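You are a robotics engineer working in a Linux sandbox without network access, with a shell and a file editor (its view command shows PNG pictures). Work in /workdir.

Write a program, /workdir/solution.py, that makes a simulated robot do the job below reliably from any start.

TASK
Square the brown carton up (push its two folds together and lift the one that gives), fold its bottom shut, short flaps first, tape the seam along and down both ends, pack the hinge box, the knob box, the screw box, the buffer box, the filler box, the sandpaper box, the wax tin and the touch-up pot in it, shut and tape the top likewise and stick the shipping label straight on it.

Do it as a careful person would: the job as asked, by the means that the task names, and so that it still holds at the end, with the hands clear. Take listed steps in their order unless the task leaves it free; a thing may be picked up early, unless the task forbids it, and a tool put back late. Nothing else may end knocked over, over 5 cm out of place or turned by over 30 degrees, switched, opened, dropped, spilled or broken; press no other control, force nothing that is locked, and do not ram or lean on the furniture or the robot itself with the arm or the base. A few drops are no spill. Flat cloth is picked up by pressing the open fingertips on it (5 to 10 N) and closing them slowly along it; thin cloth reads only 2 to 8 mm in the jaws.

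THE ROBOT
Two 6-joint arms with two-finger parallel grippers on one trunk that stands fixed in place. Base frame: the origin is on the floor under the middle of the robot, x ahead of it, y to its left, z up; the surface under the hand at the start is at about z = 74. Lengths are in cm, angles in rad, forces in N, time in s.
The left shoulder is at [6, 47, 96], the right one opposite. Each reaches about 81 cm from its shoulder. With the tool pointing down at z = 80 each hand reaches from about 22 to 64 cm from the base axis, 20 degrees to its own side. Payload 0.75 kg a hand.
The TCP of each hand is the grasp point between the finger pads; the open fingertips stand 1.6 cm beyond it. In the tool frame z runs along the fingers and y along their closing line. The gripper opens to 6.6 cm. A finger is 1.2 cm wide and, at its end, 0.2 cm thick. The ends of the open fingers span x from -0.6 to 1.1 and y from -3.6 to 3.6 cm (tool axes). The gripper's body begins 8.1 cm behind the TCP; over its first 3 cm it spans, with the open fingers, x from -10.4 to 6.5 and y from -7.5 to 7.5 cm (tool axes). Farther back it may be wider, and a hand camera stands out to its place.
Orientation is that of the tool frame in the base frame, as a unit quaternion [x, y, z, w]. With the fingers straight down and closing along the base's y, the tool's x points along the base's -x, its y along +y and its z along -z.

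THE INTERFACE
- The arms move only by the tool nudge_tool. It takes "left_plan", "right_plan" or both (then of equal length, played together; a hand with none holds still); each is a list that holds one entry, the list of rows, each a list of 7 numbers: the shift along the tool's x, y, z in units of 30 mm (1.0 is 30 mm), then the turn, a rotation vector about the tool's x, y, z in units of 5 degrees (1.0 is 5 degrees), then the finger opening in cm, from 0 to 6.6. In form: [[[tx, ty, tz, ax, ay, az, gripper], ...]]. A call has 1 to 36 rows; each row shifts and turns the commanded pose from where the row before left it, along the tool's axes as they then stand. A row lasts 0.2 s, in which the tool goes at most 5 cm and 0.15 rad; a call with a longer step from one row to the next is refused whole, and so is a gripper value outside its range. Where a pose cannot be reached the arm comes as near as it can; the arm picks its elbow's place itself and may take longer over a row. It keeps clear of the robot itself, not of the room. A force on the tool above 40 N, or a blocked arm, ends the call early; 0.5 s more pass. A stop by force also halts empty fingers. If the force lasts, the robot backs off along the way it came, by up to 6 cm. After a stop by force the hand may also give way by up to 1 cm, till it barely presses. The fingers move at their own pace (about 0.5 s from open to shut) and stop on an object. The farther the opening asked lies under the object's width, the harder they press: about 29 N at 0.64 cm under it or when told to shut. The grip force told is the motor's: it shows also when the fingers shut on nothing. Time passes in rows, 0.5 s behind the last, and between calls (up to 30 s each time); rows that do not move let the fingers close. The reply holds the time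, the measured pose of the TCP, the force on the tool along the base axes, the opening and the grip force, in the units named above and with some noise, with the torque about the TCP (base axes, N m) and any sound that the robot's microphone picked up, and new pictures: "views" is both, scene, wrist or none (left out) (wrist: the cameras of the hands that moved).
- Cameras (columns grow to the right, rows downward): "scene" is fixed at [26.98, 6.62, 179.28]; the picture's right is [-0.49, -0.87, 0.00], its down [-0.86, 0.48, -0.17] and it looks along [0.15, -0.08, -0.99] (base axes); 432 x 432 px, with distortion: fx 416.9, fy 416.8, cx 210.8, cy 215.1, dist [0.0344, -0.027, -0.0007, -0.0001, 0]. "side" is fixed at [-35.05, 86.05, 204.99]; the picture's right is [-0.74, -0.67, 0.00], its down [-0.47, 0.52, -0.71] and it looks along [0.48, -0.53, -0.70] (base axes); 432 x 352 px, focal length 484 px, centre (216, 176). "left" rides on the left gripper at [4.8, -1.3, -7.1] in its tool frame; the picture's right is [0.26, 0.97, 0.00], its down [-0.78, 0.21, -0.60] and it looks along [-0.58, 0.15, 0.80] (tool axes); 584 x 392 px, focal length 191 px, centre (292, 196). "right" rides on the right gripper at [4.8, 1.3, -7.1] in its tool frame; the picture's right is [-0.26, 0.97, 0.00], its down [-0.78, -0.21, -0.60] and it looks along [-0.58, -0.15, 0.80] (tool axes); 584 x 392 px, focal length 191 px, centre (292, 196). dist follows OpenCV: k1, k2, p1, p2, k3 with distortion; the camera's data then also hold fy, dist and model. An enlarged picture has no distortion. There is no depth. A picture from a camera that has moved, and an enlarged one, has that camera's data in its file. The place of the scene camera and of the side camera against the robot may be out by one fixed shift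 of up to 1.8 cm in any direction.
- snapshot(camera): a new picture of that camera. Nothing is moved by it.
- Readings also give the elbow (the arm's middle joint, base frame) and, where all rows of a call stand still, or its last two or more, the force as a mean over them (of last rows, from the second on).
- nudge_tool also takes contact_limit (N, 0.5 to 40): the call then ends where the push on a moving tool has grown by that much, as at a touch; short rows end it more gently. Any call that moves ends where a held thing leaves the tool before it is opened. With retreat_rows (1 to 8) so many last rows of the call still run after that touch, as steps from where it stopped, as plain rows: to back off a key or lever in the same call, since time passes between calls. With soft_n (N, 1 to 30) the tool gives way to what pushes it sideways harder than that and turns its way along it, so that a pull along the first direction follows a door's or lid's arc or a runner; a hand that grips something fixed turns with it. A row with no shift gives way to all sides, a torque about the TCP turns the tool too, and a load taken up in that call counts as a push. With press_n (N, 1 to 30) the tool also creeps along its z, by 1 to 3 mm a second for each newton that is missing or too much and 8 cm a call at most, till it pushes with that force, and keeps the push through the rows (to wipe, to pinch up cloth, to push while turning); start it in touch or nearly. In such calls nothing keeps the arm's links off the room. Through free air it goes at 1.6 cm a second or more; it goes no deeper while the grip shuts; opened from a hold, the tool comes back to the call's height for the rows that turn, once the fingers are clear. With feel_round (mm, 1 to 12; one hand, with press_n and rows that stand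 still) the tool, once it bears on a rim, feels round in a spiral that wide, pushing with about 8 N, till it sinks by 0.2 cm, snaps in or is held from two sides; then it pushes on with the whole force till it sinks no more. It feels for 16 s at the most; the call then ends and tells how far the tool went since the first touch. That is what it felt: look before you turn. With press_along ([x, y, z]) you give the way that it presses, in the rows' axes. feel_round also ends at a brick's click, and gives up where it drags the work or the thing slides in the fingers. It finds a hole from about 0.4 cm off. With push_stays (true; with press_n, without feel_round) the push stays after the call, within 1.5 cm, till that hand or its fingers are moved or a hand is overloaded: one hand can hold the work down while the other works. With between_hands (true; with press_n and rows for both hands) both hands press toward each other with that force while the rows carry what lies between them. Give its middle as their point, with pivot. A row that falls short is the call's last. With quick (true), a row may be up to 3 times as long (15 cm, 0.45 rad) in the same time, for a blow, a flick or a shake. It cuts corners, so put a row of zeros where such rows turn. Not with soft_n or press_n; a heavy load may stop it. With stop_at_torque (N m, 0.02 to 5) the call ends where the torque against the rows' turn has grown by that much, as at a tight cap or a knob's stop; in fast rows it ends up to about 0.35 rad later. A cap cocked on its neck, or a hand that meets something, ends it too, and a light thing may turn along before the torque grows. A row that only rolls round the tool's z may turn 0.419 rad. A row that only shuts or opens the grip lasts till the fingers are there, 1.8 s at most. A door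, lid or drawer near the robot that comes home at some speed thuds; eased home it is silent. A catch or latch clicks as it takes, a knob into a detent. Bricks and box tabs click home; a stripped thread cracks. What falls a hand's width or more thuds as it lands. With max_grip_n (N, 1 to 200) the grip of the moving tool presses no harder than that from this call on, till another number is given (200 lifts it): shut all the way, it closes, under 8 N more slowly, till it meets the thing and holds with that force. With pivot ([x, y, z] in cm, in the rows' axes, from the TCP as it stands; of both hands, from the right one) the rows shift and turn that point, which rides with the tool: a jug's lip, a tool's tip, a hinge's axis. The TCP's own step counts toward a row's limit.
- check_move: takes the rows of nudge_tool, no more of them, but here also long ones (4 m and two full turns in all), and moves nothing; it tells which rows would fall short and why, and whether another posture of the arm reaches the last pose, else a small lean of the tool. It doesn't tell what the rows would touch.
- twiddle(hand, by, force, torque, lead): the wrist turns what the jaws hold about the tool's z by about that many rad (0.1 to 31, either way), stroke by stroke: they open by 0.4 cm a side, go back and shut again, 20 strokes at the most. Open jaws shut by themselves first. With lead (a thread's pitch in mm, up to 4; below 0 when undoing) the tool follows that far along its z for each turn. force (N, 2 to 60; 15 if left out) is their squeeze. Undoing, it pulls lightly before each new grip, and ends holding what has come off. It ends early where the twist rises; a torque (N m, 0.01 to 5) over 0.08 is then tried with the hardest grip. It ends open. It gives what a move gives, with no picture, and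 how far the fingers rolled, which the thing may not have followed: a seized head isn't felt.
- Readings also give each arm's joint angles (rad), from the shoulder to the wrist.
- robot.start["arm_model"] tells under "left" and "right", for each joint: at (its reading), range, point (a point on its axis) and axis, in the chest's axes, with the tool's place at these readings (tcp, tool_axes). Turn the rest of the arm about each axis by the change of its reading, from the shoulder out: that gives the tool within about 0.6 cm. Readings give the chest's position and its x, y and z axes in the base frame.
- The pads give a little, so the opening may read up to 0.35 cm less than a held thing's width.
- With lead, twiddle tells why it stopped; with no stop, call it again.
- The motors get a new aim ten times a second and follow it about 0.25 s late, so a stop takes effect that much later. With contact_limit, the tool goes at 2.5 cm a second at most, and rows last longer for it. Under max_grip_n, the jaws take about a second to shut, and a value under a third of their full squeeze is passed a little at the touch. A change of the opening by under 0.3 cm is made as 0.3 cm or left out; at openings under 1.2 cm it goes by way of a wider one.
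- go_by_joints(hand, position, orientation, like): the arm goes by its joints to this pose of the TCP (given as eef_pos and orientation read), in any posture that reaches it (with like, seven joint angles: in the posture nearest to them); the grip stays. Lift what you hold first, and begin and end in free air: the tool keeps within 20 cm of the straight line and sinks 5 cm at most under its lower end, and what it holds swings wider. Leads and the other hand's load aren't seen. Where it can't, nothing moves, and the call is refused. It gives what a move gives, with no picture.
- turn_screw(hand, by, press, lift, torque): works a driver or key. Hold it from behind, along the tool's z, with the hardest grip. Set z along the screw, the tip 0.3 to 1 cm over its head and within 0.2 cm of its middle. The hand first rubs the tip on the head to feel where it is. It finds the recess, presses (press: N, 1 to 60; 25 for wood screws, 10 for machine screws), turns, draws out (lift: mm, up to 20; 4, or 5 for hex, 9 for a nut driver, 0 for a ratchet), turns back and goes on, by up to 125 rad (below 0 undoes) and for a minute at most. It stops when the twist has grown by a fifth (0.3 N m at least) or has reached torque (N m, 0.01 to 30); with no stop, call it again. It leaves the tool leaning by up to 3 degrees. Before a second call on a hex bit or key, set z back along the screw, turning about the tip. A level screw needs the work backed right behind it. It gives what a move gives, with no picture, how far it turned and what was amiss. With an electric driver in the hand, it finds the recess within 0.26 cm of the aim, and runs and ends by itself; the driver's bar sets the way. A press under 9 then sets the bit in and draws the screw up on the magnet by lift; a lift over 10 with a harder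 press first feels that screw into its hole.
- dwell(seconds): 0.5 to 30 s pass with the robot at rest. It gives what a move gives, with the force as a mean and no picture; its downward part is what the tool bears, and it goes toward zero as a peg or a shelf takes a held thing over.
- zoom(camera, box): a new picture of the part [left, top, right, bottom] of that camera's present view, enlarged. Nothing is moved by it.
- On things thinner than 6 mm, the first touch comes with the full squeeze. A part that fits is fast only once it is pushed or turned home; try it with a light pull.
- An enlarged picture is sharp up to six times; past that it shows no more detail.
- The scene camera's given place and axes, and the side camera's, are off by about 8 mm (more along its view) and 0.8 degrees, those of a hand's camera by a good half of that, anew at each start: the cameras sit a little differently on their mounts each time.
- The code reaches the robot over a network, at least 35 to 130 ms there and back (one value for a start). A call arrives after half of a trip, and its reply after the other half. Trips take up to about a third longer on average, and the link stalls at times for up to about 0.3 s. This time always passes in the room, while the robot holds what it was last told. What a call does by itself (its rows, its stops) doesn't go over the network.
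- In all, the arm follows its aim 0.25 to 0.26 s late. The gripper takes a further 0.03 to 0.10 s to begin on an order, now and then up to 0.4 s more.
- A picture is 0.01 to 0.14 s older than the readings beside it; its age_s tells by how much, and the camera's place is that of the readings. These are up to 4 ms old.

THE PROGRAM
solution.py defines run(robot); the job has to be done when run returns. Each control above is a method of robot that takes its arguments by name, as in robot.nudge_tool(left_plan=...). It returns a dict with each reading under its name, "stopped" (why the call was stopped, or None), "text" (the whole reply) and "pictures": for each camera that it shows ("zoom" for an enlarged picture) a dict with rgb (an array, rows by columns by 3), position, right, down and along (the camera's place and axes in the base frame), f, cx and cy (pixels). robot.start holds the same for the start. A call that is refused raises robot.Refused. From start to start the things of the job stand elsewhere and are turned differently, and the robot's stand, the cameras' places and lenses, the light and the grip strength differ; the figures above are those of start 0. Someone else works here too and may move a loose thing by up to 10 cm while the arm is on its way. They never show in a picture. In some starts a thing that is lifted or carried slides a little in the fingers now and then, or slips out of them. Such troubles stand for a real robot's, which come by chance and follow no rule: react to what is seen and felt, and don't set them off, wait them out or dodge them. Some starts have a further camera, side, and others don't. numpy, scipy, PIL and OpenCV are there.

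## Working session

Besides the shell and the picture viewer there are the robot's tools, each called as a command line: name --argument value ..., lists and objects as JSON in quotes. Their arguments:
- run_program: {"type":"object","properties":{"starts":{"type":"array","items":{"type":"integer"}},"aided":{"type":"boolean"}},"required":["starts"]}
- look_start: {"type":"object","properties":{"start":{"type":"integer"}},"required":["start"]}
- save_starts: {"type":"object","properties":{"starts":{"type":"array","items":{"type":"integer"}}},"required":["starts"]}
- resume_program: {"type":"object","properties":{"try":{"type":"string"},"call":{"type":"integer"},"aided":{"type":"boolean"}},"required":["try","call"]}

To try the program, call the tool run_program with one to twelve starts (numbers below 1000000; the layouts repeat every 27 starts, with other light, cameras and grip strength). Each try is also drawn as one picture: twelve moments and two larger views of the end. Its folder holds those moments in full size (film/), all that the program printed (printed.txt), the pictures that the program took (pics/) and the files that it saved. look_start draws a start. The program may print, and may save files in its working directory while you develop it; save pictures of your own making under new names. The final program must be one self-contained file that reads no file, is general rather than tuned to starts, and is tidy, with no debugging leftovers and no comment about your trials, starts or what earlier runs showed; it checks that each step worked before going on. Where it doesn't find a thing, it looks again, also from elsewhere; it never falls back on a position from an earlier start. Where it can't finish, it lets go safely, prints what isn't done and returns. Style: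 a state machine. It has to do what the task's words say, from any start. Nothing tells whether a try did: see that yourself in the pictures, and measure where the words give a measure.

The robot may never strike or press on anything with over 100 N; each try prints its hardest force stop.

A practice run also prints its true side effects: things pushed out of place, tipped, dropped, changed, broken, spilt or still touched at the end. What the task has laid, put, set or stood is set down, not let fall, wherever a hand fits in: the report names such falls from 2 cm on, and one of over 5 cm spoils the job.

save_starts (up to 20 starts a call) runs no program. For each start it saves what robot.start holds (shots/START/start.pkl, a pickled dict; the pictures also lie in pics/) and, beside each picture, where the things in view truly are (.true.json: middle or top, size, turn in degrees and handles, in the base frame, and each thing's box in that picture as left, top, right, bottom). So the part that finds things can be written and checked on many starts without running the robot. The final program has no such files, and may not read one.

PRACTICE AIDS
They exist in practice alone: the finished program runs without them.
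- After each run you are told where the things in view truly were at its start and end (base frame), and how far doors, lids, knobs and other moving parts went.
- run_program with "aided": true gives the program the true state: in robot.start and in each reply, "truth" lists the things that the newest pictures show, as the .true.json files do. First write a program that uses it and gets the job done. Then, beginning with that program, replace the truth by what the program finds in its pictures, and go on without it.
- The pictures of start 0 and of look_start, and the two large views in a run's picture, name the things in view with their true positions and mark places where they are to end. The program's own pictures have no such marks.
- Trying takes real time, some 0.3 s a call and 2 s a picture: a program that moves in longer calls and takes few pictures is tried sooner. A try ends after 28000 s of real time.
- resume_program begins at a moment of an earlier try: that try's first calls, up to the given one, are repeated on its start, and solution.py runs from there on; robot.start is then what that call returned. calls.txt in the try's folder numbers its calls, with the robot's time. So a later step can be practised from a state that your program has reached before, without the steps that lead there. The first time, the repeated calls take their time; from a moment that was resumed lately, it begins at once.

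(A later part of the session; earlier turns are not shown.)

```bash
cd /workdir; cat src/a_base.py src/b_shapes.py
```

```text
"""Square up, tape, pack, seal and label the brown carton. Lengths in cm, base frame."""
import re
from collections import Counter, namedtuple
from functools import lru_cache
from itertools import product

import cv2
import numpy as np
from scipy import ndimage
from scipy.spatial import cKDTree
from scipy.spatial.transform import Rotation

LEFT, RIGHT = "left", "right"
SIDE = {LEFT: -1, RIGHT: 1}
TABLE = 74.0
TIP = 1.6
OPEN = 6.6


class Trouble(Exception):
    """A step that could not be done or did not work."""


# ---------------------------------------------------------------- geometry

def vec(*values):
    return np.array(values, float)


EX, EY, EZ = np.eye(3)


def unit(v):
    return np.asarray(v, float) / np.linalg.norm(v)


def turn(axis, degrees):
    return cv2.Rodrigues(unit(axis) * np.radians(degrees))[0]


def rx(degrees):
    c, s = np.cos(np.radians(degrees)), np.sin(np.radians(degrees))
    return np.array([[1, 0, 0], [0, c, -s], [0, s, c]])


def ry(degrees):
    c, s = np.cos(np.radians(degrees)), np.sin(np.radians(degrees))
    return np.array([[c, 0, s], [0, 1, 0], [-s, 0, c]])


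def rz(degrees):
    c, s = np.cos(np.radians(degrees)), np.sin(np.radians(degrees))
    return np.array([[c, -s, 0], [s, c, 0], [0, 0, 1]])


def sind(degrees):
    return np.sin(np.radians(degrees))


def cosd(degrees):
    return np.cos(np.radians(degrees))


def heading(v):
    return np.degrees(np.arctan2(v[1], v[0]))


def wrap(degrees, period=360):
    return (degrees + period / 2) % period - period / 2


def ramp(value, start, end):
    return np.clip((value - start) / (end - start), 0, 1)


def rotvec(R):
    return Rotation.from_matrix(R).as_rotvec()


def from_rotvec(v):
    return cv2.Rodrigues(np.array(v, float))[0]


def axes(z, x):
    """The rotation with this z axis whose x axis is nearest to x."""
    z = unit(z)
    x = unit(np.asarray(x, float) - z * np.dot(x, z))
    return np.c_[x, np.cross(z, x), z]


DOWN = axes(-EZ, -EX)


class Pose:
    def __init__(self, p=(0, 0, 0), R=np.eye(3)):
        self.p, self.R = np.array(p, float), np.array(R, float)

    def __matmul__(self, other):
        if isinstance(other, Pose):
            return Pose(self.p + self.R @ other.p, self.R @ other.R)
        return np.asarray(other, float) @ self.R.T + self.p

    def __add__(self, shift):
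        return Pose(self.p + shift, self.R)

    def inv(self):
        return Pose(-self.R.T @ self.p, self.R.T)

    def ahead(self, cm):
        return self + self.R[:, 2] * cm

    def toward(self, other, part):
        return Pose(self.p + (other.p - self.p) * part, self.R @ from_rotvec(rotvec(self.R.T @ other.R) * part))

    def gap(self, other):
        """Distance in cm and angle in degrees to the other pose."""
        cosine = np.clip((np.trace(self.R.T @ other.R) - 1) / 2, -1, 1)
        return np.linalg.norm(self.p - other.p), np.degrees(np.arccos(cosine))


def tip_at(point, R):
    """The tool pose that has its fingertips at the point."""
    return Pose(point, R).ahead(-TIP)


def on_table(x, y, yaw):
    return Pose((x, y, TABLE), rz(yaw))


# ---------------------------------------------------------------- kinematics (joint angles in degrees)

UPPER_ARM = vec(6, 0, 30)
FOREARM, HAND = 30.0, 20.0
JOINT_LOW = vec(-175, -104, 2, -175, -105, -175)
JOINT_HIGH = vec(175, 70, 178, 175, 126, 175)
FLANGE = np.array([[0, 0, 1], [0, 1, 0], [-1, 0, 0.0]])


def shoulder(hand):
    return vec(6, -47 * SIDE[hand], 96)


def chain(hand, q):
    """Elbow, wrist and tool pose at these joint angles."""
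    s = SIDE[hand]
    upper = rz(s * q[0]) @ ry(q[1])
    fore = upper @ ry(q[2] - 90)
    elbow = shoulder(hand) + upper @ UPPER_ARM
    wrist = elbow + fore[:, 0] * FOREARM
    last = fore @ rx(s * q[3]) @ ry(q[4]) @ rx(s * q[5])
    return elbow, wrist, Pose(wrist + last[:, 0] * HAND, last @ FLANGE)


def forward(hand, q):
    return chain(hand, q)[2]


def postures(hand, pose):
    """Both wrist postures for a tool pose, and how many cm of stretch the arm has to spare."""
    s = SIDE[hand]
    w = pose.p - pose.R[:, 2] * HAND - shoulder(hand)
    d, upper = np.linalg.norm(w), np.linalg.norm(UPPER_ARM)
    bend = np.arctan2(UPPER_ARM[0], UPPER_ARM[2])
    lift = np.arccos(np.clip((upper ** 2 + d * d - FOREARM ** 2) / (2 * upper * d), -1, 1))
    fold = np.arccos(np.clip((d * d - upper ** 2 - FOREARM ** 2) / (2 * upper * FOREARM), -1, 1))
    arm = np.degrees([s * np.arctan2(w[1], w[0]), np.arctan2(np.hypot(w[0], w[1]), w[2]) - lift - bend, fold + bend])
    M = (rz(s * arm[0]) @ ry(arm[1] + arm[2] - 90)).T @ pose.R @ FLANGE.T
    found = [np.r_[arm, np.degrees([s * np.arctan2(f * M[1, 0], -f * M[2, 0]), f * np.arccos(np.clip(M[0, 0], -1, 1)),
                                    s * np.arctan2(f * M[0, 1], f * M[0, 2])])] for f in (1, -1)]
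    return found, upper + FOREARM - d


def inverse(hand, pose, near):
    """The joint angles for a tool pose that continue from `near`."""
    found = [near + wrap(q - near) for q in postures(hand, pose)[0]]
    return min(found, key=lambda q: np.abs(q - near).sum())


def slack(q):
    """Degrees left to the nearest joint limit, the stretched elbow counting as one."""
    return min((q - JOINT_LOW).min(), (JOINT_HIGH - q).min(), q[2] - 28)


def sag_and_friction(hand, q):
    """By how many degrees gravity pulls the joints off their command and friction holds them back."""
    elbow, wrist, tool = chain(hand, q)
    outward = rz(SIDE[hand] * q[0])[:, 0]
    load = (0.5 * elbow + 0.6 * wrist + 0.3 * tool.p - 1.4 * shoulder(hand)) @ outward / 50
    return vec(0, 1.16 * load - 0.4, 0, 0, 0.1, 0), vec(0.15, 0.33 + 0.79 * abs(load), 0.55, 0.3, 0.3, 0.3)


# ---------------------------------------------------------------- motion

class Arm:
    """One arm: its calibration, where it is and what it has been told."""

    def __init__(self, hand, reading):
        self.hand = hand
        self.offsets = np.zeros(6)
        self.play = np.zeros(6)
        self.mount = Pose()
        self.load = None
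        self.gain = np.ones(3)
        self.way = np.zeros(6)
        self.bias = np.zeros(6)
        self.traits = np.tile(vec(0, 1), (6, 1))
        self.doubt = np.tile(np.diag([0.2, 0.3]) ** 2, (6, 1, 1))
        self.read(reading)
        self.grip = min(OPEN, self.opening)
        self.command = self.reported
        self.aim = self.joints.copy()

    def read(self, reading):
        name = self.hand + "_"
        self.joints = np.degrees(np.array(reading[name + "joint angles"])[[0, 1, 3, 4, 5, 6]])
        self.reported = Pose(reading[name + "eef_pos"], Rotation.from_quat(reading[name + "orientation"]).as_matrix())
        self.opening = reading[name + "opening"]
        self.force = np.array(reading[name + "force"])

    @property
    def q(self):
        return self.joints + self.offsets

    @property
    def pose(self):
        """Where the tool truly is."""
        return forward(self.hand, self.q)

    @property
    def goal(self):
        """Where the tool was last sent."""
        return forward(self.hand, self.aim + self.offsets)

    @property
    def tip(self):
        return self.pose.ahead(TIP).p

    def lag(self, q):
        """How far the joints rest from their command, given the way they last moved."""
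        sag, friction = sag_and_friction(self.hand, q)
        return sag + self.traits[:, 0] - self.way * friction * self.traits[:, 1]

    def learn(self):
        """After a move through free air: refines each joint's sag and friction."""
        friction = sag_and_friction(self.hand, self.joints)[1]
        for j, miss in enumerate(self.joints - self.aim + self.bias):
            if abs(self.way[j]) == 1 and abs(miss) < 1.3:
                row = vec(1, -self.way[j] * friction[j])
                gain = self.doubt[j] @ row / (row @ self.doubt[j] @ row + 0.25 ** 2)
                self.traits[j] += gain * miss
                self.doubt[j] += np.diag([0.04, 0.02]) ** 2 - np.outer(gain, row @ self.doubt[j])

    def resting_command(self):
        """The command under which the arm would rest where it is."""
        return forward(self.hand, self.joints - self.lag(self.joints))

    def commands(self, path):
        """Tool commands that lead the joints along a path of true joint angles, in spite of friction."""
        poses = []
        for q in path:
            q = q - self.offsets
            self.way = np.clip(self.way + (q - self.aim) / 0.15, -1, 1)
            self.bias *= np.exp(-np.abs(q - self.aim).max() / 25)
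            self.aim = q
            poses.append(forward(self.hand, q - self.lag(q) - self.bias))
        return poses


class Motion:
    """Moves one or both hands along paths of true tool poses."""

    def __init__(self, robot):
        self.robot = robot
        self.reply = robot.start
        self.heard = Counter()
        self.arms = {hand: Arm(hand, robot.start) for hand in SIDE}

    def take(self, reply):
        self.reply = reply
        self.heard.update(re.findall(r"\w+", " ".join(re.findall(r"heard:(.*)", reply["text"]))))
        for arm in self.arms.values():
            arm.read(reply)
        return reply

    def play(self, commands, **options):
        """Sends tool commands row by row; returns why the robot stopped, or None."""
        rows = {hand: [] for hand in commands}
        ends = {hand: [self.arms[hand].command] for hand in commands}
        for step in zip(*commands.values()):
            gaps = [ends[hand][-1].gap(pose) for hand, pose in zip(commands, step)]
            parts = int(max(max(cm / 4.8, angle / 8.3) for cm, angle in gaps)) + 1
            for hand, pose in zip(commands, step):
                first = ends[hand][-1]
                for k in range(1, parts + 1):
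                    ends[hand].append(first.toward(pose, k / parts))
                    change = ends[hand][-2].inv() @ ends[hand][-1]
                    rows[hand].append([*(change.p / 3), *(np.degrees(rotvec(change.R)) / 5), self.arms[hand].grip])
        count = len(next(iter(rows.values())))
        size = -(-count // -(-count // 36))
        for first in range(0, count, size):
            plans = {hand + "_plan": [np.array(rows[hand][first:first + size]).tolist()] for hand in rows}
            reply = self.take(self.robot.nudge_tool(**plans, **options))
            short = re.search(r".*out of reach.*", reply["text"])
            stopped = reply["stopped"] or short and short.group()
            if stopped:
                self.resume(stopped, {hand: poses[first:first + size + 1] for hand, poses in ends.items()})
                return stopped
        for hand in commands:
            self.arms[hand].command = ends[hand][-1]
        return None

    def resume(self, why, ends):
        """Finds where the commands stand after a stop."""
        row = re.search(r"row (\d+)", why)
        for hand, poses in ends.items():
            arm = self.arms[hand]
            k = min(int(row.group(1)), len(poses) - 1) if row else 0
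            arm.command = arm.reported
            if "out of reach" in why:
                arm.command = arm.resting_command() if hand + " hand out of reach" in self.reply["text"] else poses[k]
            elif row and "row's line" in why:
                way = poses[k].p - poses[k - 1].p
                arm.command = poses[k]
                if np.linalg.norm(way) > 0.02:
                    arm.command = poses[k] + unit(way) * (unit(way) @ (arm.reported.p - poses[k].p))
            arm.aim = arm.joints.copy()

    def trace(self, paths, free=True, **options):
        """Follows paths of true joint angles, one row for each entry; `free` if nothing pushes back."""
        joints = np.stack([np.vstack([self.arms[hand].aim + self.arms[hand].offsets, path])
                           for hand, path in paths.items()])
        parts = np.ceil(np.abs(np.diff(joints, axis=1)).max(axis=(0, 2)) / 11 + 1e-6).astype(int)
        stopped = self.play({hand: self.arms[hand].commands(
            [q for a, b, n in zip(path, path[1:], parts) for q in np.linspace(a, b, n + 1)[1:]])
            for hand, path in zip(paths, joints)}, **options)
        if free and not stopped:
            for hand in paths:
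                self.arms[hand].learn()
        return stopped

    def move(self, speed=3.0, spin=7.0, **options):
        """Goes straight through the tool poses given as left= and right=, at `speed` cm a row."""
        legs = {hand: options.pop(hand) for hand in SIDE if hand in options}
        legs = {hand: [self.arms[hand].goal] + ([way] if isinstance(way, Pose) else list(way))
                for hand, way in legs.items()}
        paths = {hand: [self.arms[hand].aim + self.arms[hand].offsets] for hand in legs}
        for k in range(max(map(len, legs.values())) - 1):
            pairs = {hand: (way[min(k, len(way) - 1)], way[min(k + 1, len(way) - 1)]) for hand, way in legs.items()}
            gaps = [a.gap(b) for a, b in pairs.values()]
            count = max(1, int(np.ceil(max(max(cm / speed, angle / spin) for cm, angle in gaps) - 1e-3)))
            for hand, (a, b) in pairs.items():
                for i in range(1, count + 1):
                    paths[hand].append(inverse(hand, a.toward(b, i / count), paths[hand][-1]))
        return self.trace({hand: path[1:] for hand, path in paths.items()}, **options)

    def swing(self, **options):
        """Goes by the joints to the true joint angles given as left= and right=."""
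        goals = {hand: options.pop(hand) for hand in SIDE if hand in options}
        starts = {hand: self.arms[hand].aim + self.arms[hand].offsets for hand in goals}
        count = max(int(np.max(np.abs(goals[hand] - starts[hand]) / vec(4, 4, 5, 7, 7, 8))) + 1 for hand in goals)
        return self.trace({hand: np.linspace(starts[hand], goals[hand], count + 1)[1:] for hand in goals}, **options)

    def settle(self, *hands, within=0.25, tries=3):
        """In free air: takes out what is left between each tool and its goal."""
        for _ in range(tries):
            commands = {}
            for hand in hands:
                arm = self.arms[hand]
                cm, angle = arm.pose.gap(arm.goal)
                error = arm.joints - arm.aim
                if cm > 1.5 or angle > 3:
                    arm.command = arm.resting_command()
                    arm.bias = np.zeros(6)
                elif cm > within or angle > 5 * within:
                    arm.bias = np.clip(arm.bias + 0.8 * error, -2, 2)
                else:
                    continue
                arm.way = np.where(np.abs(error) > 0.3, -0.8 * np.sign(error), arm.way)
                commands[hand] = arm.commands([arm.aim + arm.offsets] * 2)
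            if not commands:
                return
            self.play(commands)

    def jaws(self, rows=3, **options):
        """Sets the finger openings given as left= and right=."""
        hands = [hand for hand in SIDE if hand in options]
        for hand in hands:
            self.arms[hand].grip = options.pop(hand)
        return self.play({hand: [self.arms[hand].command] * rows for hand in hands}, **options)


# ---------------------------------------------------------------- shapes

LONG, WIDE, HIGH, FLAP = 12.15, 8.65, 5.05, 8.5
LABEL_LONG, LABEL_WIDE, FEEDER_HIGH = 5.7, 3.8, 7.5


class Block:
    """An upright or tilted box, for keeping clear of it."""

    def __init__(self, name, pose, half):
        self.name, self.pose, self.half = name, pose, np.array(half, float)
        self.low, self.high = pose.p - abs(pose.R) @ self.half, pose.p + abs(pose.R) @ self.half

    @classmethod
    def around(cls, name, pose, points):
        low, high = points.min(axis=0), points.max(axis=0)
        return cls(name, pose @ Pose((low + high) / 2), (high - low) / 2)

    def distance(self, points):
        out = self.excess((points - self.pose.p) @ self.pose.R)
        return np.linalg.norm(np.maximum(out, 0), axis=-1) + np.minimum(out.max(axis=-1), 0)

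    def excess(self, local):
        return np.abs(local) - self.half


class Cylinder(Block):
    def excess(self, local):
        return np.stack([np.hypot(local[..., 0], local[..., 1]), np.abs(local[..., 2])], axis=-1) - self.half[[0, 2]]


def lofted(*sections):
    """Points on the skin of a body given by cross-sections (z, x low, x high, y low, y high)."""
    sections = np.array(sections, float)
    points = []
    for a, b in zip(sections, sections[1:]):
        for z, x0, x1, y0, y1 in np.linspace(a, b, int(np.abs(b - a).max() / 1.2) + 2):
            points += [(x, y, z) for x in np.linspace(x0, x1, int((x1 - x0) / 1.3) + 2)
                       for y in np.linspace(y0, y1, int((y1 - y0) / 1.3) + 2)
                       if x in (x0, x1) or y in (y0, y1) or z == sections[0, 0]]
    return np.unique(np.round(points, 2), axis=0)


FINGER = lofted((TIP, -0.4, 0.9, 0, 0.15), (-4, -2.4, 2.6, 0.45, 2.4), (-5.5, -2.9, 2.9, 0.55, 2.6), (-7.5, -2, 2, 0.7, 2.6))
BODY = {"rail": lofted((-7.5, -2, 2, -7.6, 7.6), (-10.3, -2.4, 2.4, -7.6, 7.6)),
        "wrist": lofted((-8.8, -3.9, 3.2, -2.2, 2.2), (-13.6, -3.9, 3, -2.5, 2.5), (-22, -3, 3, -3, 3)),
        "housing": lofted((-9.7, -10.4, -10, -2.3, 2.3), (-11.4, -11.4, -4, -2.3, 2.3),
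                          (-12.3, -11.8, -4, -2.3, 2.3), (-14.2, -8.2, -4, -2.3, 2.3)),
        "camera": lofted((-7, 3, 6.1, -2.4, 2.4), (-9.2, 3, 6.1, -2.4, 2.4))}


def fingers(opening):
    one = FINGER + EY * opening / 2
    return np.vstack([one, one * vec(1, -1, 1)])


@lru_cache
def hull(opening):
    """Points on the whole hand."""
    return np.vstack([fingers(opening), *BODY.values()])


def corners(low, high):
    return np.array([(x, y, z) for x in (low[0], high[0]) for y in (low[1], high[1]) for z in (low[2], high[2])], float)


def patch(x0, x1, y0, y1):
    """Points that cover a level rectangle."""
    return np.array([(x, y, 0) for x in np.linspace(x0, x1, int((x1 - x0) / 1.5) + 2)
                     for y in np.linspace(y0, y1, int((y1 - y0) / 1.5) + 2)])


def drum(centre, radius, low, high):
    return np.array([centre + radius * rz(a)[:, 0] + z * EZ for a in range(0, 360, 20) for z in (low, high)])


def flap_pose(top, end, side, degrees):
    """Frame on the hinge of the flap at an end or a side (-1 or 1): z along the flap, x out of its outer face."""
    hinge = Pose(vec(side * WIDE, end * LONG, 0.3 * abs(side)), rz(heading((side, end))))
    return top @ hinge @ Pose(R=ry(-degrees))


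LYING, BOTTOM_UP, UPRIGHT = "lying", "bottom up", "upright"


class Carton:
    """The opened carton. `top` lies in the mouth that is worked on, z out of it, y along the seam, square to
    the long wall at +x. `flaps` are the angles at that mouth: the short ones at -y and +y, the long at -x and +x."""

    def __init__(self, stance, x, y, yaw, shear=0.0, *flaps):
        self.stance, self.shear, self.flaps = stance, shear, tuple(flaps or (0, 0, 0, 0))
        self.values = vec(x, y, yaw, shear, *self.flaps)
        self.depth = 2 * HIGH + FLAP * (stance != UPRIGHT)
        self.foot = on_table(x, y, yaw)
        self.top = self.foot + EZ * (self.depth + 0.1 * (stance == UPRIGHT))
        if stance == LYING:
            self.top = self.foot @ Pose((-HIGH, 0, WIDE * (2 * cosd(shear) - 1)), ry(-90))

    def folded(self, *flaps):
        return Carton(self.stance, *self.values[:4], *flaps)

    def sheared(self, shear, turned=0):
        """The carton lying on the same spot, sheared so and turned by so much."""
        x, y, _ = self.foot @ vec(0, 2 * WIDE * (sind(self.shear) - sind(shear)), 0)
        return Carton(LYING, x, y, self.values[2] + turned, shear)

    def around(self):
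        """Like cartons, shifted and turned about this one."""
        return [self] + [Carton(self.stance, *(self.values + np.r_[x, y, yaw, np.zeros(5)]))
                         for x, y in ((0, 0), (7, 0), (0, 7), (-7, 0), (0, -7)) for yaw in (-25, 25)]

    def panels(self):
        """The corners of the four walls and the four flaps."""
        back = np.array([(WIDE, -LONG, 0), (WIDE, LONG, 0)])
        front = back + 2 * WIDE * vec(-cosd(self.shear), sind(self.shear), 0)
        edges = np.array([(front[0], back[0]), (back[1], front[1]), (front[1], front[0]), back])
        along = edges[:, 1] - edges[:, 0]
        inward = np.cross(EZ, along) / np.linalg.norm(along, axis=1, keepdims=True)
        angles = np.array(self.flaps)[:, None]
        hinges = edges + 0.3 * EZ * vec(0, 0, 1, 1)[:, None, None]
        tips = hinges + FLAP * (inward * sind(angles) + EZ * cosd(angles))[:, None]
        walls = np.concatenate([edges, edges - EZ * self.depth], axis=1)
        return self.top @ np.concatenate([walls, np.concatenate([hinges, tips], axis=1)])

    def shapes(self):
        panels = self.panels()
        return [*panels, *([panels[:2, 2:].reshape(-1, 3)] if self.stance == UPRIGHT else [])]

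    def blocks(self):
        return [Block("carton", Pose((b + c) / 2, axes(c - a, b - a)),
                      (np.linalg.norm(b - a) / 2, 0.15, np.linalg.norm(c - a) / 2)) for a, b, c, _ in self.panels()]

    def points(self):
        u, v = np.mgrid[0:1:9j, 0:1:7j].reshape(2, -1, 1)
        return np.vstack([a + u * (b - a) + v * (c - a) for a, b, c, _ in self.panels()])


ROLLER = vec(14.1, -5.15, 0)
ROLL, ROLL_RADIUS = vec(3.85, 0.7, 0), 5.3
GUN_HIGH = 2.9
GUN = np.vstack([drum(ROLL, ROLL_RADIUS, -2.9, 2.5), drum(ROLL, ROLL_RADIUS, -1, 1), drum(ROLLER, 1.2, -2.6, 2.6),
                 [vec(x, -1.7 + y, z) for x in np.arange(-15, -1.5, 1.2) for y in (-1.1, 1.1) for z in (-1.7, 1.7)]])
```

```bash
cd /workdir; cat src/c_vision.py
```

```text
# ---------------------------------------------------------------- pictures

UNSEEN, OTHER, BENCH, CARD, GREY, WHITE, BLUE, TEAL, YELLOW, RED, ORANGE, PURPLE, GREEN = range(13)
BENCH_RGB = vec(84, 96, 79)
PALETTE = {GREY: (0, 360, 0, 0.2, 0.3), BENCH: (72, 155, 0.09, 0.4, 0.19), WHITE: (0, 360, 0, 0.2, 0.66),
           CARD: (20, 47, 0.3, 0.68, 0.17), BLUE: (200, 245, 0.4, 1, 0.1), TEAL: (158, 198, 0.36, 1, 0.1),
           YELLOW: (44, 66, 0.55, 1, 0.15), RED: (340, 372, 0.45, 1, 0.12), ORANGE: (12, 38, 0.68, 1, 0.15),
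           PURPLE: (252, 300, 0.3, 1, 0.1), GREEN: (92, 145, 0.4, 1, 0.1)}
FINGERTIPS = np.array([(0.55, -3.35, TIP), (0.3, 3.6, TIP)])


def to_hsv(rgb):
    return cv2.split(cv2.cvtColor(np.float32(rgb) / 255, cv2.COLOR_RGB2HSV))


class View:
    """A hand camera's picture and the joint angles it was taken at."""

    def __init__(self, arm, picture):
        self.arm, self.rgb = arm, picture["rgb"]
        self.f, self.centre = picture["f"], vec(picture["cx"], picture["cy"])
        self.joints, self.way = inverse(arm.hand, arm.reported, arm.joints), arm.way.copy()
        self.seat = arm.reported.inv() @ Pose(picture["position"], axes(picture["along"], picture["right"]))
        self.develop()

    def place(self):
        arm = self.arm
        self.pose = forward(arm.hand, self.joints + arm.offsets + arm.play * self.way) @ self.seat @ arm.mount
        return self.pose

    def develop(self):
        """Sorts the pixels into the colours of PALETTE: hue from, hue to, saturation from, to, least brightness."""
        hue, saturation, value = to_hsv(cv2.GaussianBlur(np.float32(self.rgb * self.arm.gain), (0, 0), 0.5))
        self.colours = np.where(value > 0.27, OTHER, UNSEEN).astype(np.uint8)
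        for colour, (h0, h1, s0, s1, v0) in PALETTE.items():
            self.colours[((hue - h0) % 360 <= h1 - h0) & (saturation >= s0) & (saturation <= s1) & (value > v0)] = colour
        self.place()

    def local(self, points):
        return (points - self.pose.p) @ self.pose.R

    def pixels(self, local):
        return self.centre - 0.5 + self.f * local[..., :2] / np.maximum(local[..., 2:], 1e-3)

    def colour_at(self, points, colours=None):
        colours = self.colours if colours is None else colours
        u, v = np.moveaxis(np.round(self.pixels(self.local(points))).astype(int), -1, 0)
        height, width = colours.shape
        inside = (u >= 0) & (u < width) & (v >= 0) & (v < height)
        return np.where(inside, colours[v * inside, u * inside], UNSEEN)


def balance(arm, views):
    """Sets the camera's colour gains by the green of the bench."""
    rgb = np.vstack([view.rgb for view in views])
    hue, saturation, value = to_hsv(rgb)
    arm.gain = BENCH_RGB / np.median(rgb[(abs(hue - 130) < 60) & (abs(saturation - 0.24) < 0.16) & (value > 0.2)], axis=0)


def find_fingertips(view, mask):
    pixels = np.argwhere(cv2.morphologyEx(mask, cv2.MORPH_OPEN, np.ones((2, 2))))[:, ::-1]
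    found = []
    for side in (-1, 1):
        end, root = view.pixels(view.seat.inv() @ np.array([(1, side * 3.4, TIP), (2, side * 4.3, -3)]))
        near = pixels[np.linalg.norm(pixels - end, axis=1) < 35]
        reach = near @ unit(end - root)
        found.append(near[reach > reach.max() - 2].mean(axis=0))
    return np.array(found)


def match_features(views, masks):
    """Pairs of rays to the same spot: the numbers of the two views and the ray in each."""
    sift = cv2.SIFT_create(contrastThreshold=0.02, enable_precise_upscale=True)
    features, pairs = [], []
    for i, view in enumerate(views):
        free = 1 - cv2.dilate(masks[view.arm.hand], np.ones((13, 13)))
        keys, looks = sift.detectAndCompute(cv2.cvtColor(view.rgb, cv2.COLOR_RGB2GRAY), free)
        if len(keys) < 10:
            continue
        rays = np.array([[*((vec(*key.pt) + 0.5 - view.centre) / view.f), 1] for key in keys])
        looks = np.sqrt(looks / looks.sum(axis=1, keepdims=True))
        for j, other_rays, other_looks in features:
            unlike = np.sqrt(np.maximum(2 - 2 * looks @ other_looks.T, 0))
            best, two = unlike.argmin(axis=1), np.partition(unlike, 1, axis=1)
            sure = (unlike.argmin(axis=0)[best] == np.arange(len(best))) & (two[:, 0] < 0.75 * two[:, 1])
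            pairs += [(i, j, *rays[k], *other_rays[best[k]]) for k in np.flatnonzero(sure)]
        features.append((i, rays, looks))
    return np.array(pairs)


def ray_misses(views, pairs):
    """By how many pixels each pair of rays fails to meet."""
    places, turns = map(np.array, zip(*[(pose.p, pose.R) for pose in map(View.place, views)]))
    i, j = pairs[:, :2].astype(int).T
    a, b = np.einsum("nij,nj->ni", turns[i], pairs[:, 2:5]), np.einsum("nij,nj->ni", turns[j], pairs[:, 5:])
    base = places[j] - places[i]
    slopes = [np.einsum("nij,ni->nj", turns[k], np.cross(base, ray))[:, :2] for k, ray in ((i, b), (j, a))]
    return views[0].f * (a * np.cross(base, b)).sum(axis=1) / np.linalg.norm(np.hstack(slopes), axis=1)


class Calibration:
    """Finds the joint offsets, gear play and camera mounts under which views taken with open fingers agree."""

    SPREAD = np.tile(np.repeat([1, 2.5, 0.12, 0.35, 0.5], [3, 3, 6, 3, 3]), 2)

    def __init__(self, views):
        self.views, self.tips, masks = views, {}, {}
        for hand in SIDE:
            own = [view for view in views if view.arm.hand == hand]
            balance(own[0].arm, own)
            masks[hand] = np.uint8(np.percentile([(view.rgb * view.arm.gain).max(axis=2) for view in own], 85, axis=0) < 78)
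            self.tips[hand] = own[0], find_fingertips(own[0], masks[hand])
        self.pairs = match_features(views, masks)
        self.x = np.zeros(len(self.SPREAD))
        self.height = None
        self.solve(20, 12, 8, 5, 3, 2, 1.4, 1, 0.7, 0.7, 0.7)

    def mean_height(self):
        return np.mean([view.pose.p[2] for view in self.views])

    def misses(self, x):
        others = [x / self.SPREAD]
        for (view, seen), part in zip(self.tips.values(), x.reshape(2, -1)):
            arm, side = view.arm, -SIDE[view.arm.hand]
            arm.offsets, arm.play = part[:6], part[6:12]
            arm.mount = Pose(part[12:15], from_rotvec(np.radians(part[15:])))
            others.append((view.pixels((view.seat @ arm.mount).inv() @ (FINGERTIPS * vec(1, side, 1))[::side]) - seen).ravel())
        rays = ray_misses(self.views, self.pairs)
        return np.concatenate([rays, *others, [(self.mean_height() - self.height) / 0.01] if self.height else []])

    def solve(self, *scales):
        count = len(self.pairs)
        for scale in scales:
            now = self.misses(self.x)
            slopes = np.array([(self.misses(self.x + step * 1e-4) - now) / 1e-4 for step in np.eye(len(self.x))])
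            weights = np.r_[0.3 / (1 + (now[:count] / scale) ** 2) / max(1, scale), np.ones(len(now) - count)]
            self.x = self.x - np.linalg.solve(slopes * weights @ slopes.T, slopes @ (weights * now))
        self.agreeing = (abs(self.misses(self.x)[:count]) < 1).sum()
        for view in self.views:
            view.develop()

    def lower(self, cm):
        """Corrects a calibration under which the bench seems too high by so much."""
        self.height = self.mean_height() - 0.65 * cm
        self.solve(1, 0.7, 0.7)


# ---------------------------------------------------------------- fitting outlines

def look_of(own, partly=(), maybe=(), hiding=range(BLUE, GREEN + 1)):
    """What each colour says for a thing being there: its own, those it partly has, may have, or may hide behind."""
    worth = np.full(GREEN + 1, -1, np.float32)
    for colours, value in ((hiding, -0.4), ((UNSEEN, OTHER, *maybe), 0), (partly, 0.05), (own, 1)):
        worth[list(colours)] = value
    return worth


class Window:
    """The part of a view in which a thing is fitted, with each pixel's worth."""

    def __init__(self, view, look, points, margin):
        self.view = view
        local = view.local(points)
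        self.range = np.linalg.norm(local.mean(axis=0))
        pixels = view.pixels(np.c_[local[:, :2], np.maximum(local[:, 2], 1)])
        border = margin * view.f / max(local[:, 2].mean(), 8)
        size = view.colours.shape[::-1]
        self.low = np.clip(pixels.min(axis=0) - border, 0, size).astype(int)
        high = np.clip(pixels.max(axis=0) + border, 0, size).astype(int)
        self.worth = look[view.colours[self.low[1]:high[1], self.low[0]:high[0]]] * (local[:, 2].max() > 3)
        self.own = (self.worth == 1).sum()
        self.zoom = 1
        if self.own and max(self.worth.shape) < 110:
            self.zoom = 2
            self.worth = cv2.resize(self.worth, None, fx=2, fy=2)
        self.weight = min(1, self.range / 25) / self.zoom ** 2

    def draw(self, shapes):
        """The outline of convex shapes, each given by its corners."""
        mask = np.zeros(self.worth.shape, np.uint8)
        for shape in shapes:
            local = self.view.local(shape)
            front = local[:, 2] > 1
            if not front.all():
                a, b = local[front][:, None], local[~front][None]
                local = np.vstack([local[front], (a + (b - a) * (1 - a[..., 2:]) / (b - a)[..., 2:]).reshape(-1, 3)])
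            if len(local):
                pixels = (self.view.pixels(local) - self.low + 0.5) * self.zoom - 0.5
                cv2.fillConvexPoly(mask, cv2.convexHull(np.int32(pixels * 16)), 1, shift=4)
        return mask

    def score(self, shapes):
        mask = self.draw(shapes)
        return self.weight * cv2.mean(self.worth, mask)[0] * cv2.countNonZero(mask)

    def tally(self, shapes):
        """Inside the outline: own, alien, telling and all pixels; in a ring round it: own and telling pixels."""
        mask = self.draw(shapes)
        reach = int(1.5 * self.zoom * self.view.f / self.range)
        inside, ring = self.worth[mask > 0], self.worth[cv2.dilate(mask, np.ones((2 * reach + 1,) * 2)) > mask]
        return self.weight * vec((inside > 0.5).sum(), (inside < -0.3).sum(), (inside != 0).sum(), len(inside),
                                 (ring > 0.5).sum(), (ring != 0).sum())


def climb(score, x, steps, halvings=4):
    """Pattern search for the highest score."""
    x, best, steps = np.array(x, float), score(x), np.diag(np.array(steps, float))
    for _ in range(halvings + 1):
        for _ in range(12):
            before = x
            for step in steps[steps.any(axis=1)]:
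                for trial in (x + step, x - step):
                    value = score(trial)
                    if value > best:
                        x, best = trial, value
                        break
            if x is before:
                break
            value = score(2 * x - before)
            if value > best:
                x, best = 2 * x - before, value
        steps = steps / 2
    return best, x


def fit(views, look, model, starts, steps, margin=3.0, most=6, prior=lambda x: 0):
    """Fits model(x), a list of convex shapes, to the views; returns x and how well it matches, 1 at best."""
    points = np.vstack([shape for x in starts for shape in model(x)])
    windows = sorted((Window(view, look, points, margin) for view in views), key=lambda w: -w.own * w.weight * w.zoom ** 2)
    windows = [window for window in windows[:most] if window.own > 15]
    if not windows:
        return np.array(starts[0], float), 0

    def score(x):
        shapes = model(x)
        return sum(window.score(shapes) for window in windows) - prior(x)

    rough = max((climb(score, x, steps, 1) for x in starts), key=lambda found: found[0])[1]
    x = climb(score, rough, np.array(steps) / 2, 3)[1]
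    own, alien, known, area, spill, ring = sum(window.tally(model(x)) for window in windows)
    known = max(known, area / 3, 1)
    return x, min(1, 2.5 * own / known) - 2 * alien / known - 1.5 * spill / max(ring, 1)


def spots(views, look, z, size, near=None):
    """The likeliest places on the plane z for a thing of about this size, best first."""
    grid = np.stack(np.meshgrid(np.arange(14, 86, 0.5), np.arange(-70, 60, 0.5), [z], indexing="ij"), axis=-1)[:, :, 0]
    total, seen = 0, 0.5
    for view in views:
        colours = view.colour_at(grid)
        total, seen = total + (look[colours] == 1), seen + (colours != UNSEEN)
    plan = np.float32(total / seen)
    likely = cv2.GaussianBlur(plan, (0, 0), size * 0.6) - cv2.GaussianBlur(plan, (0, 0), size * 1.5)
    if near is not None:
        likely[np.linalg.norm(grid[..., :2] - near[:2], axis=-1) > 16] = 0
    peaks = (likely == cv2.dilate(likely, np.ones((9, 9)))) & (likely > max(0.02, 0.15 * likely.max()))
    return grid[peaks][np.argsort(-likely[peaks])]


def find_thing(views, thing, others=(), near=None):
    """Where the thing stands on the bench, not within other things, and how well it matches there."""
    def model(x):
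        pose = on_table(*x)
        return [pose @ shape for shape in thing.shapes]

    places = [spot for spot in spots(views, thing.look, TABLE + thing.mark[2], thing.patch, near)
              if all(block.distance(spot) > 1.2 for other in others for block in other.blocks())]
    found = [(0, None, 0)]
    for rank, spot in enumerate(places[:3]):
        x, match = fit(views, thing.look, model, [(*(spot - rz(yaw) @ thing.mark)[:2], yaw) for yaw in thing.yaws], thing.steps)
        if np.linalg.norm(on_table(*x) @ thing.mark - spot) < 2 + thing.patch / 2:
            found.append((match - 0.1 * rank, on_table(*x), match))
    return max(found, key=lambda one: one[0])[1:]


def refit(views, thing):
    """The thing's pose near where it was last seen, and how well it matches there."""
    def placed(x):
        return Pose((*x[:2], thing.pose.p[2]), rz(x[2]))

    x, match = fit(views, thing.look, lambda x: [placed(x) @ shape for shape in thing.shapes],
                   [(*thing.pose.p[:2], thing.yaw)], np.array(thing.steps) * 0.7)
    return placed(x), match


def fit_carton(views, guesses, loose=(12, 12, 12, 12)):
    """The carton that fits best, starting from the guesses; `loose` tells how unsure its flaps' angles are."""
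    fits = []
    for stance in dict.fromkeys(guess.stance for guess in guesses):
        starts = [guess.values for guess in guesses if guess.stance == stance]
        steps = vec(2, 2, 6, 6 * (stance != UPRIGHT), *np.multiply(loose, stance != LYING))
        x, match = fit(views, CARTON_LOOK, lambda x: Carton(stance, *x).shapes(), starts, steps, margin=9,
                       prior=lambda x: 15 * (((x - starts[0])[3:] / (steps[3:] + 1)) ** 2).sum())
        fits.append((Carton(stance, *x), match))
    return max(fits, key=lambda one: one[1])


def fit_hanging_gun(views, gun, tool, hanging):
    """The tool's pose in the frame of the gun that it holds, and how well that matches."""
    def changed(x):
        return Pose(hanging.p + vec(x[0], 0, x[1]), rz(x[3]) @ ry(x[2]) @ hanging.R)

    def model(x):
        pose = tool @ changed(x).inv() @ Pose(-GUN_HIGH * EZ)
        return [pose @ shape for shape in (*gun.shapes, drum(ROLLER, 1.2, 0.4, 5.4))]

    x, match = fit(views, gun.look, model, [(0, 0, pivot, 0) for pivot in (0, 15)], (0.8, 0.4, 5, 2), margin=6,
                   prior=lambda x: 40 * ((x / vec(1.5, 0.5, 10, 2)) ** 2).sum())
    return changed(x), match


def seeming_rise(views, thing):
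    """By how much the thing seems to stand above the bench."""
    def model(x):
        return [(on_table(*x[:3]) + EZ * x[3]) @ shape for shape in thing.shapes]

    return fit(views, thing.look, model, [(*thing.pose.p[:2], thing.yaw, 0)], (0.5, 0.5, 0, 0.5), most=10)[0][3]


# ---------------------------------------------------------------- things

class Thing:
    """Something on the bench, made of convex shapes; it is sought by a patch of its own colour at `mark`."""

    def __init__(self, name, look, shapes, mark, patch, yaws, steps=(1, 1, 12)):
        self.name, self.look, self.shapes, self.yaws, self.steps = name, look, shapes, yaws, steps
        self.mark, self.patch = vec(*mark), patch
        self.pose = None

    @property
    def yaw(self):
        return heading(self.pose.R[:, 0])

    def blocks(self):
        return [(Block if len(shape) <= 8 else Cylinder).around(self.name, self.pose, shape) for shape in self.shapes]


class Item(Thing):
    """One of the goods; its frame lies in the middle of its underside, with x along its length."""

    def __init__(self, name, colour, size, round_=False):
        self.colour, self.round = colour, round_
        look = look_of([GREY, WHITE]) if colour == WHITE else \
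            look_of([colour], [GREY, WHITE], [CARD] if colour in (ORANGE, YELLOW) else [])
        super().__init__(name, look, [], (0, 0, 0), 0, (0,) if round_ else (0, 45, 90, 135), (1, 1, 0 if round_ else 12))
        self.resize(size)

    def resize(self, size):
        self.size = self.length, self.width, self.height = size
        self.mark, self.patch = EZ * self.height * 0.8, self.width
        half = vec(self.length, self.width, 0) / 2
        self.shapes = [drum(0, half[0], 0, self.height) if self.round else corners(-half, half + EZ * self.height)]


def make_items():
    return {item.name: item for item in (
        Item("hinge box", BLUE, (7, 4.8, 3.6)), Item("knob box", TEAL, (5, 4.8, 4)),
        Item("screw box", YELLOW, (5.8, 4, 2.8)), Item("buffer box", RED, (5.5, 3.8, 2.2)),
        Item("filler box", ORANGE, (7, 3.4, 2.2)), Item("sandpaper box", PURPLE, (7, 4.8, 2.5)),
        Item("wax tin", GREEN, (5, 5, 2.6), True), Item("touch-up pot", WHITE, (4.4, 4.4, 4), True))}


class Gun(Thing):
    def __init__(self):
        shapes = [drum(ROLL, ROLL_RADIUS, 0.3, 5.4), corners((-15, -3, 1.2), (-1.9, -0.5, 4.6))]
        super().__init__("tape gun", look_of([RED, ORANGE], maybe=[CARD]), shapes, ROLL + EZ * 5, 10,
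                         range(-180, 180, 30), (1.2, 1.2, 10))

    def blocks(self):
        return super().blocks() + [Block.around(self.name, self.pose, corners((7, -6.4, 0), (15.4, -1, 5.8)))]


class Label(Thing):
    """The label on its feeder; x runs from its free end into the feeder."""

    def __init__(self):
        sheet = corners((-LABEL_LONG, -LABEL_WIDE, FEEDER_HIGH), (LABEL_LONG, LABEL_WIDE, FEEDER_HIGH))[::2]
        super().__init__("shipping label", look_of([WHITE], [GREY]), [sheet], EZ * FEEDER_HIGH, 8, range(-60, 90, 30))

    def blocks(self):
        return [Block.around("label feeder", self.pose, corners((-3.3, -6, 0), (8.5, 6, FEEDER_HIGH))), *super().blocks()]


CARTON_LOOK = look_of([CARD], maybe=[ORANGE, YELLOW])
FOLD_A, HINGE_B, FOLD_C, BLANK = 12.0, -12.0, -29.1, HIGH + FLAP


class Blank(Thing):
    """The flat carton; its frame lies under the middle of the lower long wall, with y toward that wall's fold."""

    def __init__(self):
        sheet = np.array([(x, y, z) for x in (-BLANK, BLANK) for y, z in ((FOLD_A, 0.1), (FOLD_A, 0.7), (HINGE_B, 0.1), (FOLD_C, 1.1))])
        super().__init__("flat carton", CARTON_LOOK, [sheet], (0, (FOLD_A + FOLD_C) / 2, 0.8), 24, range(-60, 61, 30), (2, 2, 5))


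class Clutter:
    """The rest of what stands on the bench: all room through which no view has shown the bare bench."""

    CELLS = (80, 140, 32)
    name, low, high = "clutter", vec(10, -75, TABLE + 0.5), vec(90, 65, TABLE + 32)

    def __init__(self, views, things):
        cells = np.moveaxis(np.indices(self.CELLS), 0, -1) + self.low
        bare = np.zeros(self.CELLS, int)
        for view in views:
            bare += view.colour_at(cells, cv2.morphologyEx(np.uint8(view.colours == BENCH), cv2.MORPH_OPEN, np.ones((3, 3))))
        bench = np.zeros(self.CELLS[:2], np.uint8)
        seen = cv2.morphologyEx(np.uint8(bare[:, :, 0] > 1), cv2.MORPH_OPEN, np.ones((3, 3)))
        cv2.fillConvexPoly(bench, cv2.convexHull(cv2.findNonZero(seen)), 1)
        self.inland = ndimage.distance_transform_edt(bench)
        taken = (bare[:, :, 0] == 0) & (self.inland > 2)
        for block in (block for thing in things for block in thing.blocks()):
            taken &= block.distance(cells[:, :, 0] * vec(1, 1, 0) + EZ * block.pose.p[2]) > 1.6
        taken = ndimage.binary_opening(taken, np.ones((2, 2)))
        self.solid = np.logical_and.accumulate((bare == 0) & taken[..., None], axis=2)
        self.field = np.float32(ndimage.distance_transform_edt(~self.solid) - ndimage.distance_transform_edt(self.solid)) - 0.5

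    def distance(self, points):
        cells = points - self.low
        beyond = np.linalg.norm(cells - np.clip(cells, 0, np.array(self.CELLS) - 1), axis=-1)
        return ndimage.map_coordinates(self.field, np.moveaxis(cells, -1, 0), order=1, mode="nearest") + beyond

    def margin(self, points):
        """How far inside the bench's edge the points lie."""
        return ndimage.map_coordinates(self.inland, (points - self.low)[:, :2].T, order=1, mode="nearest")
```

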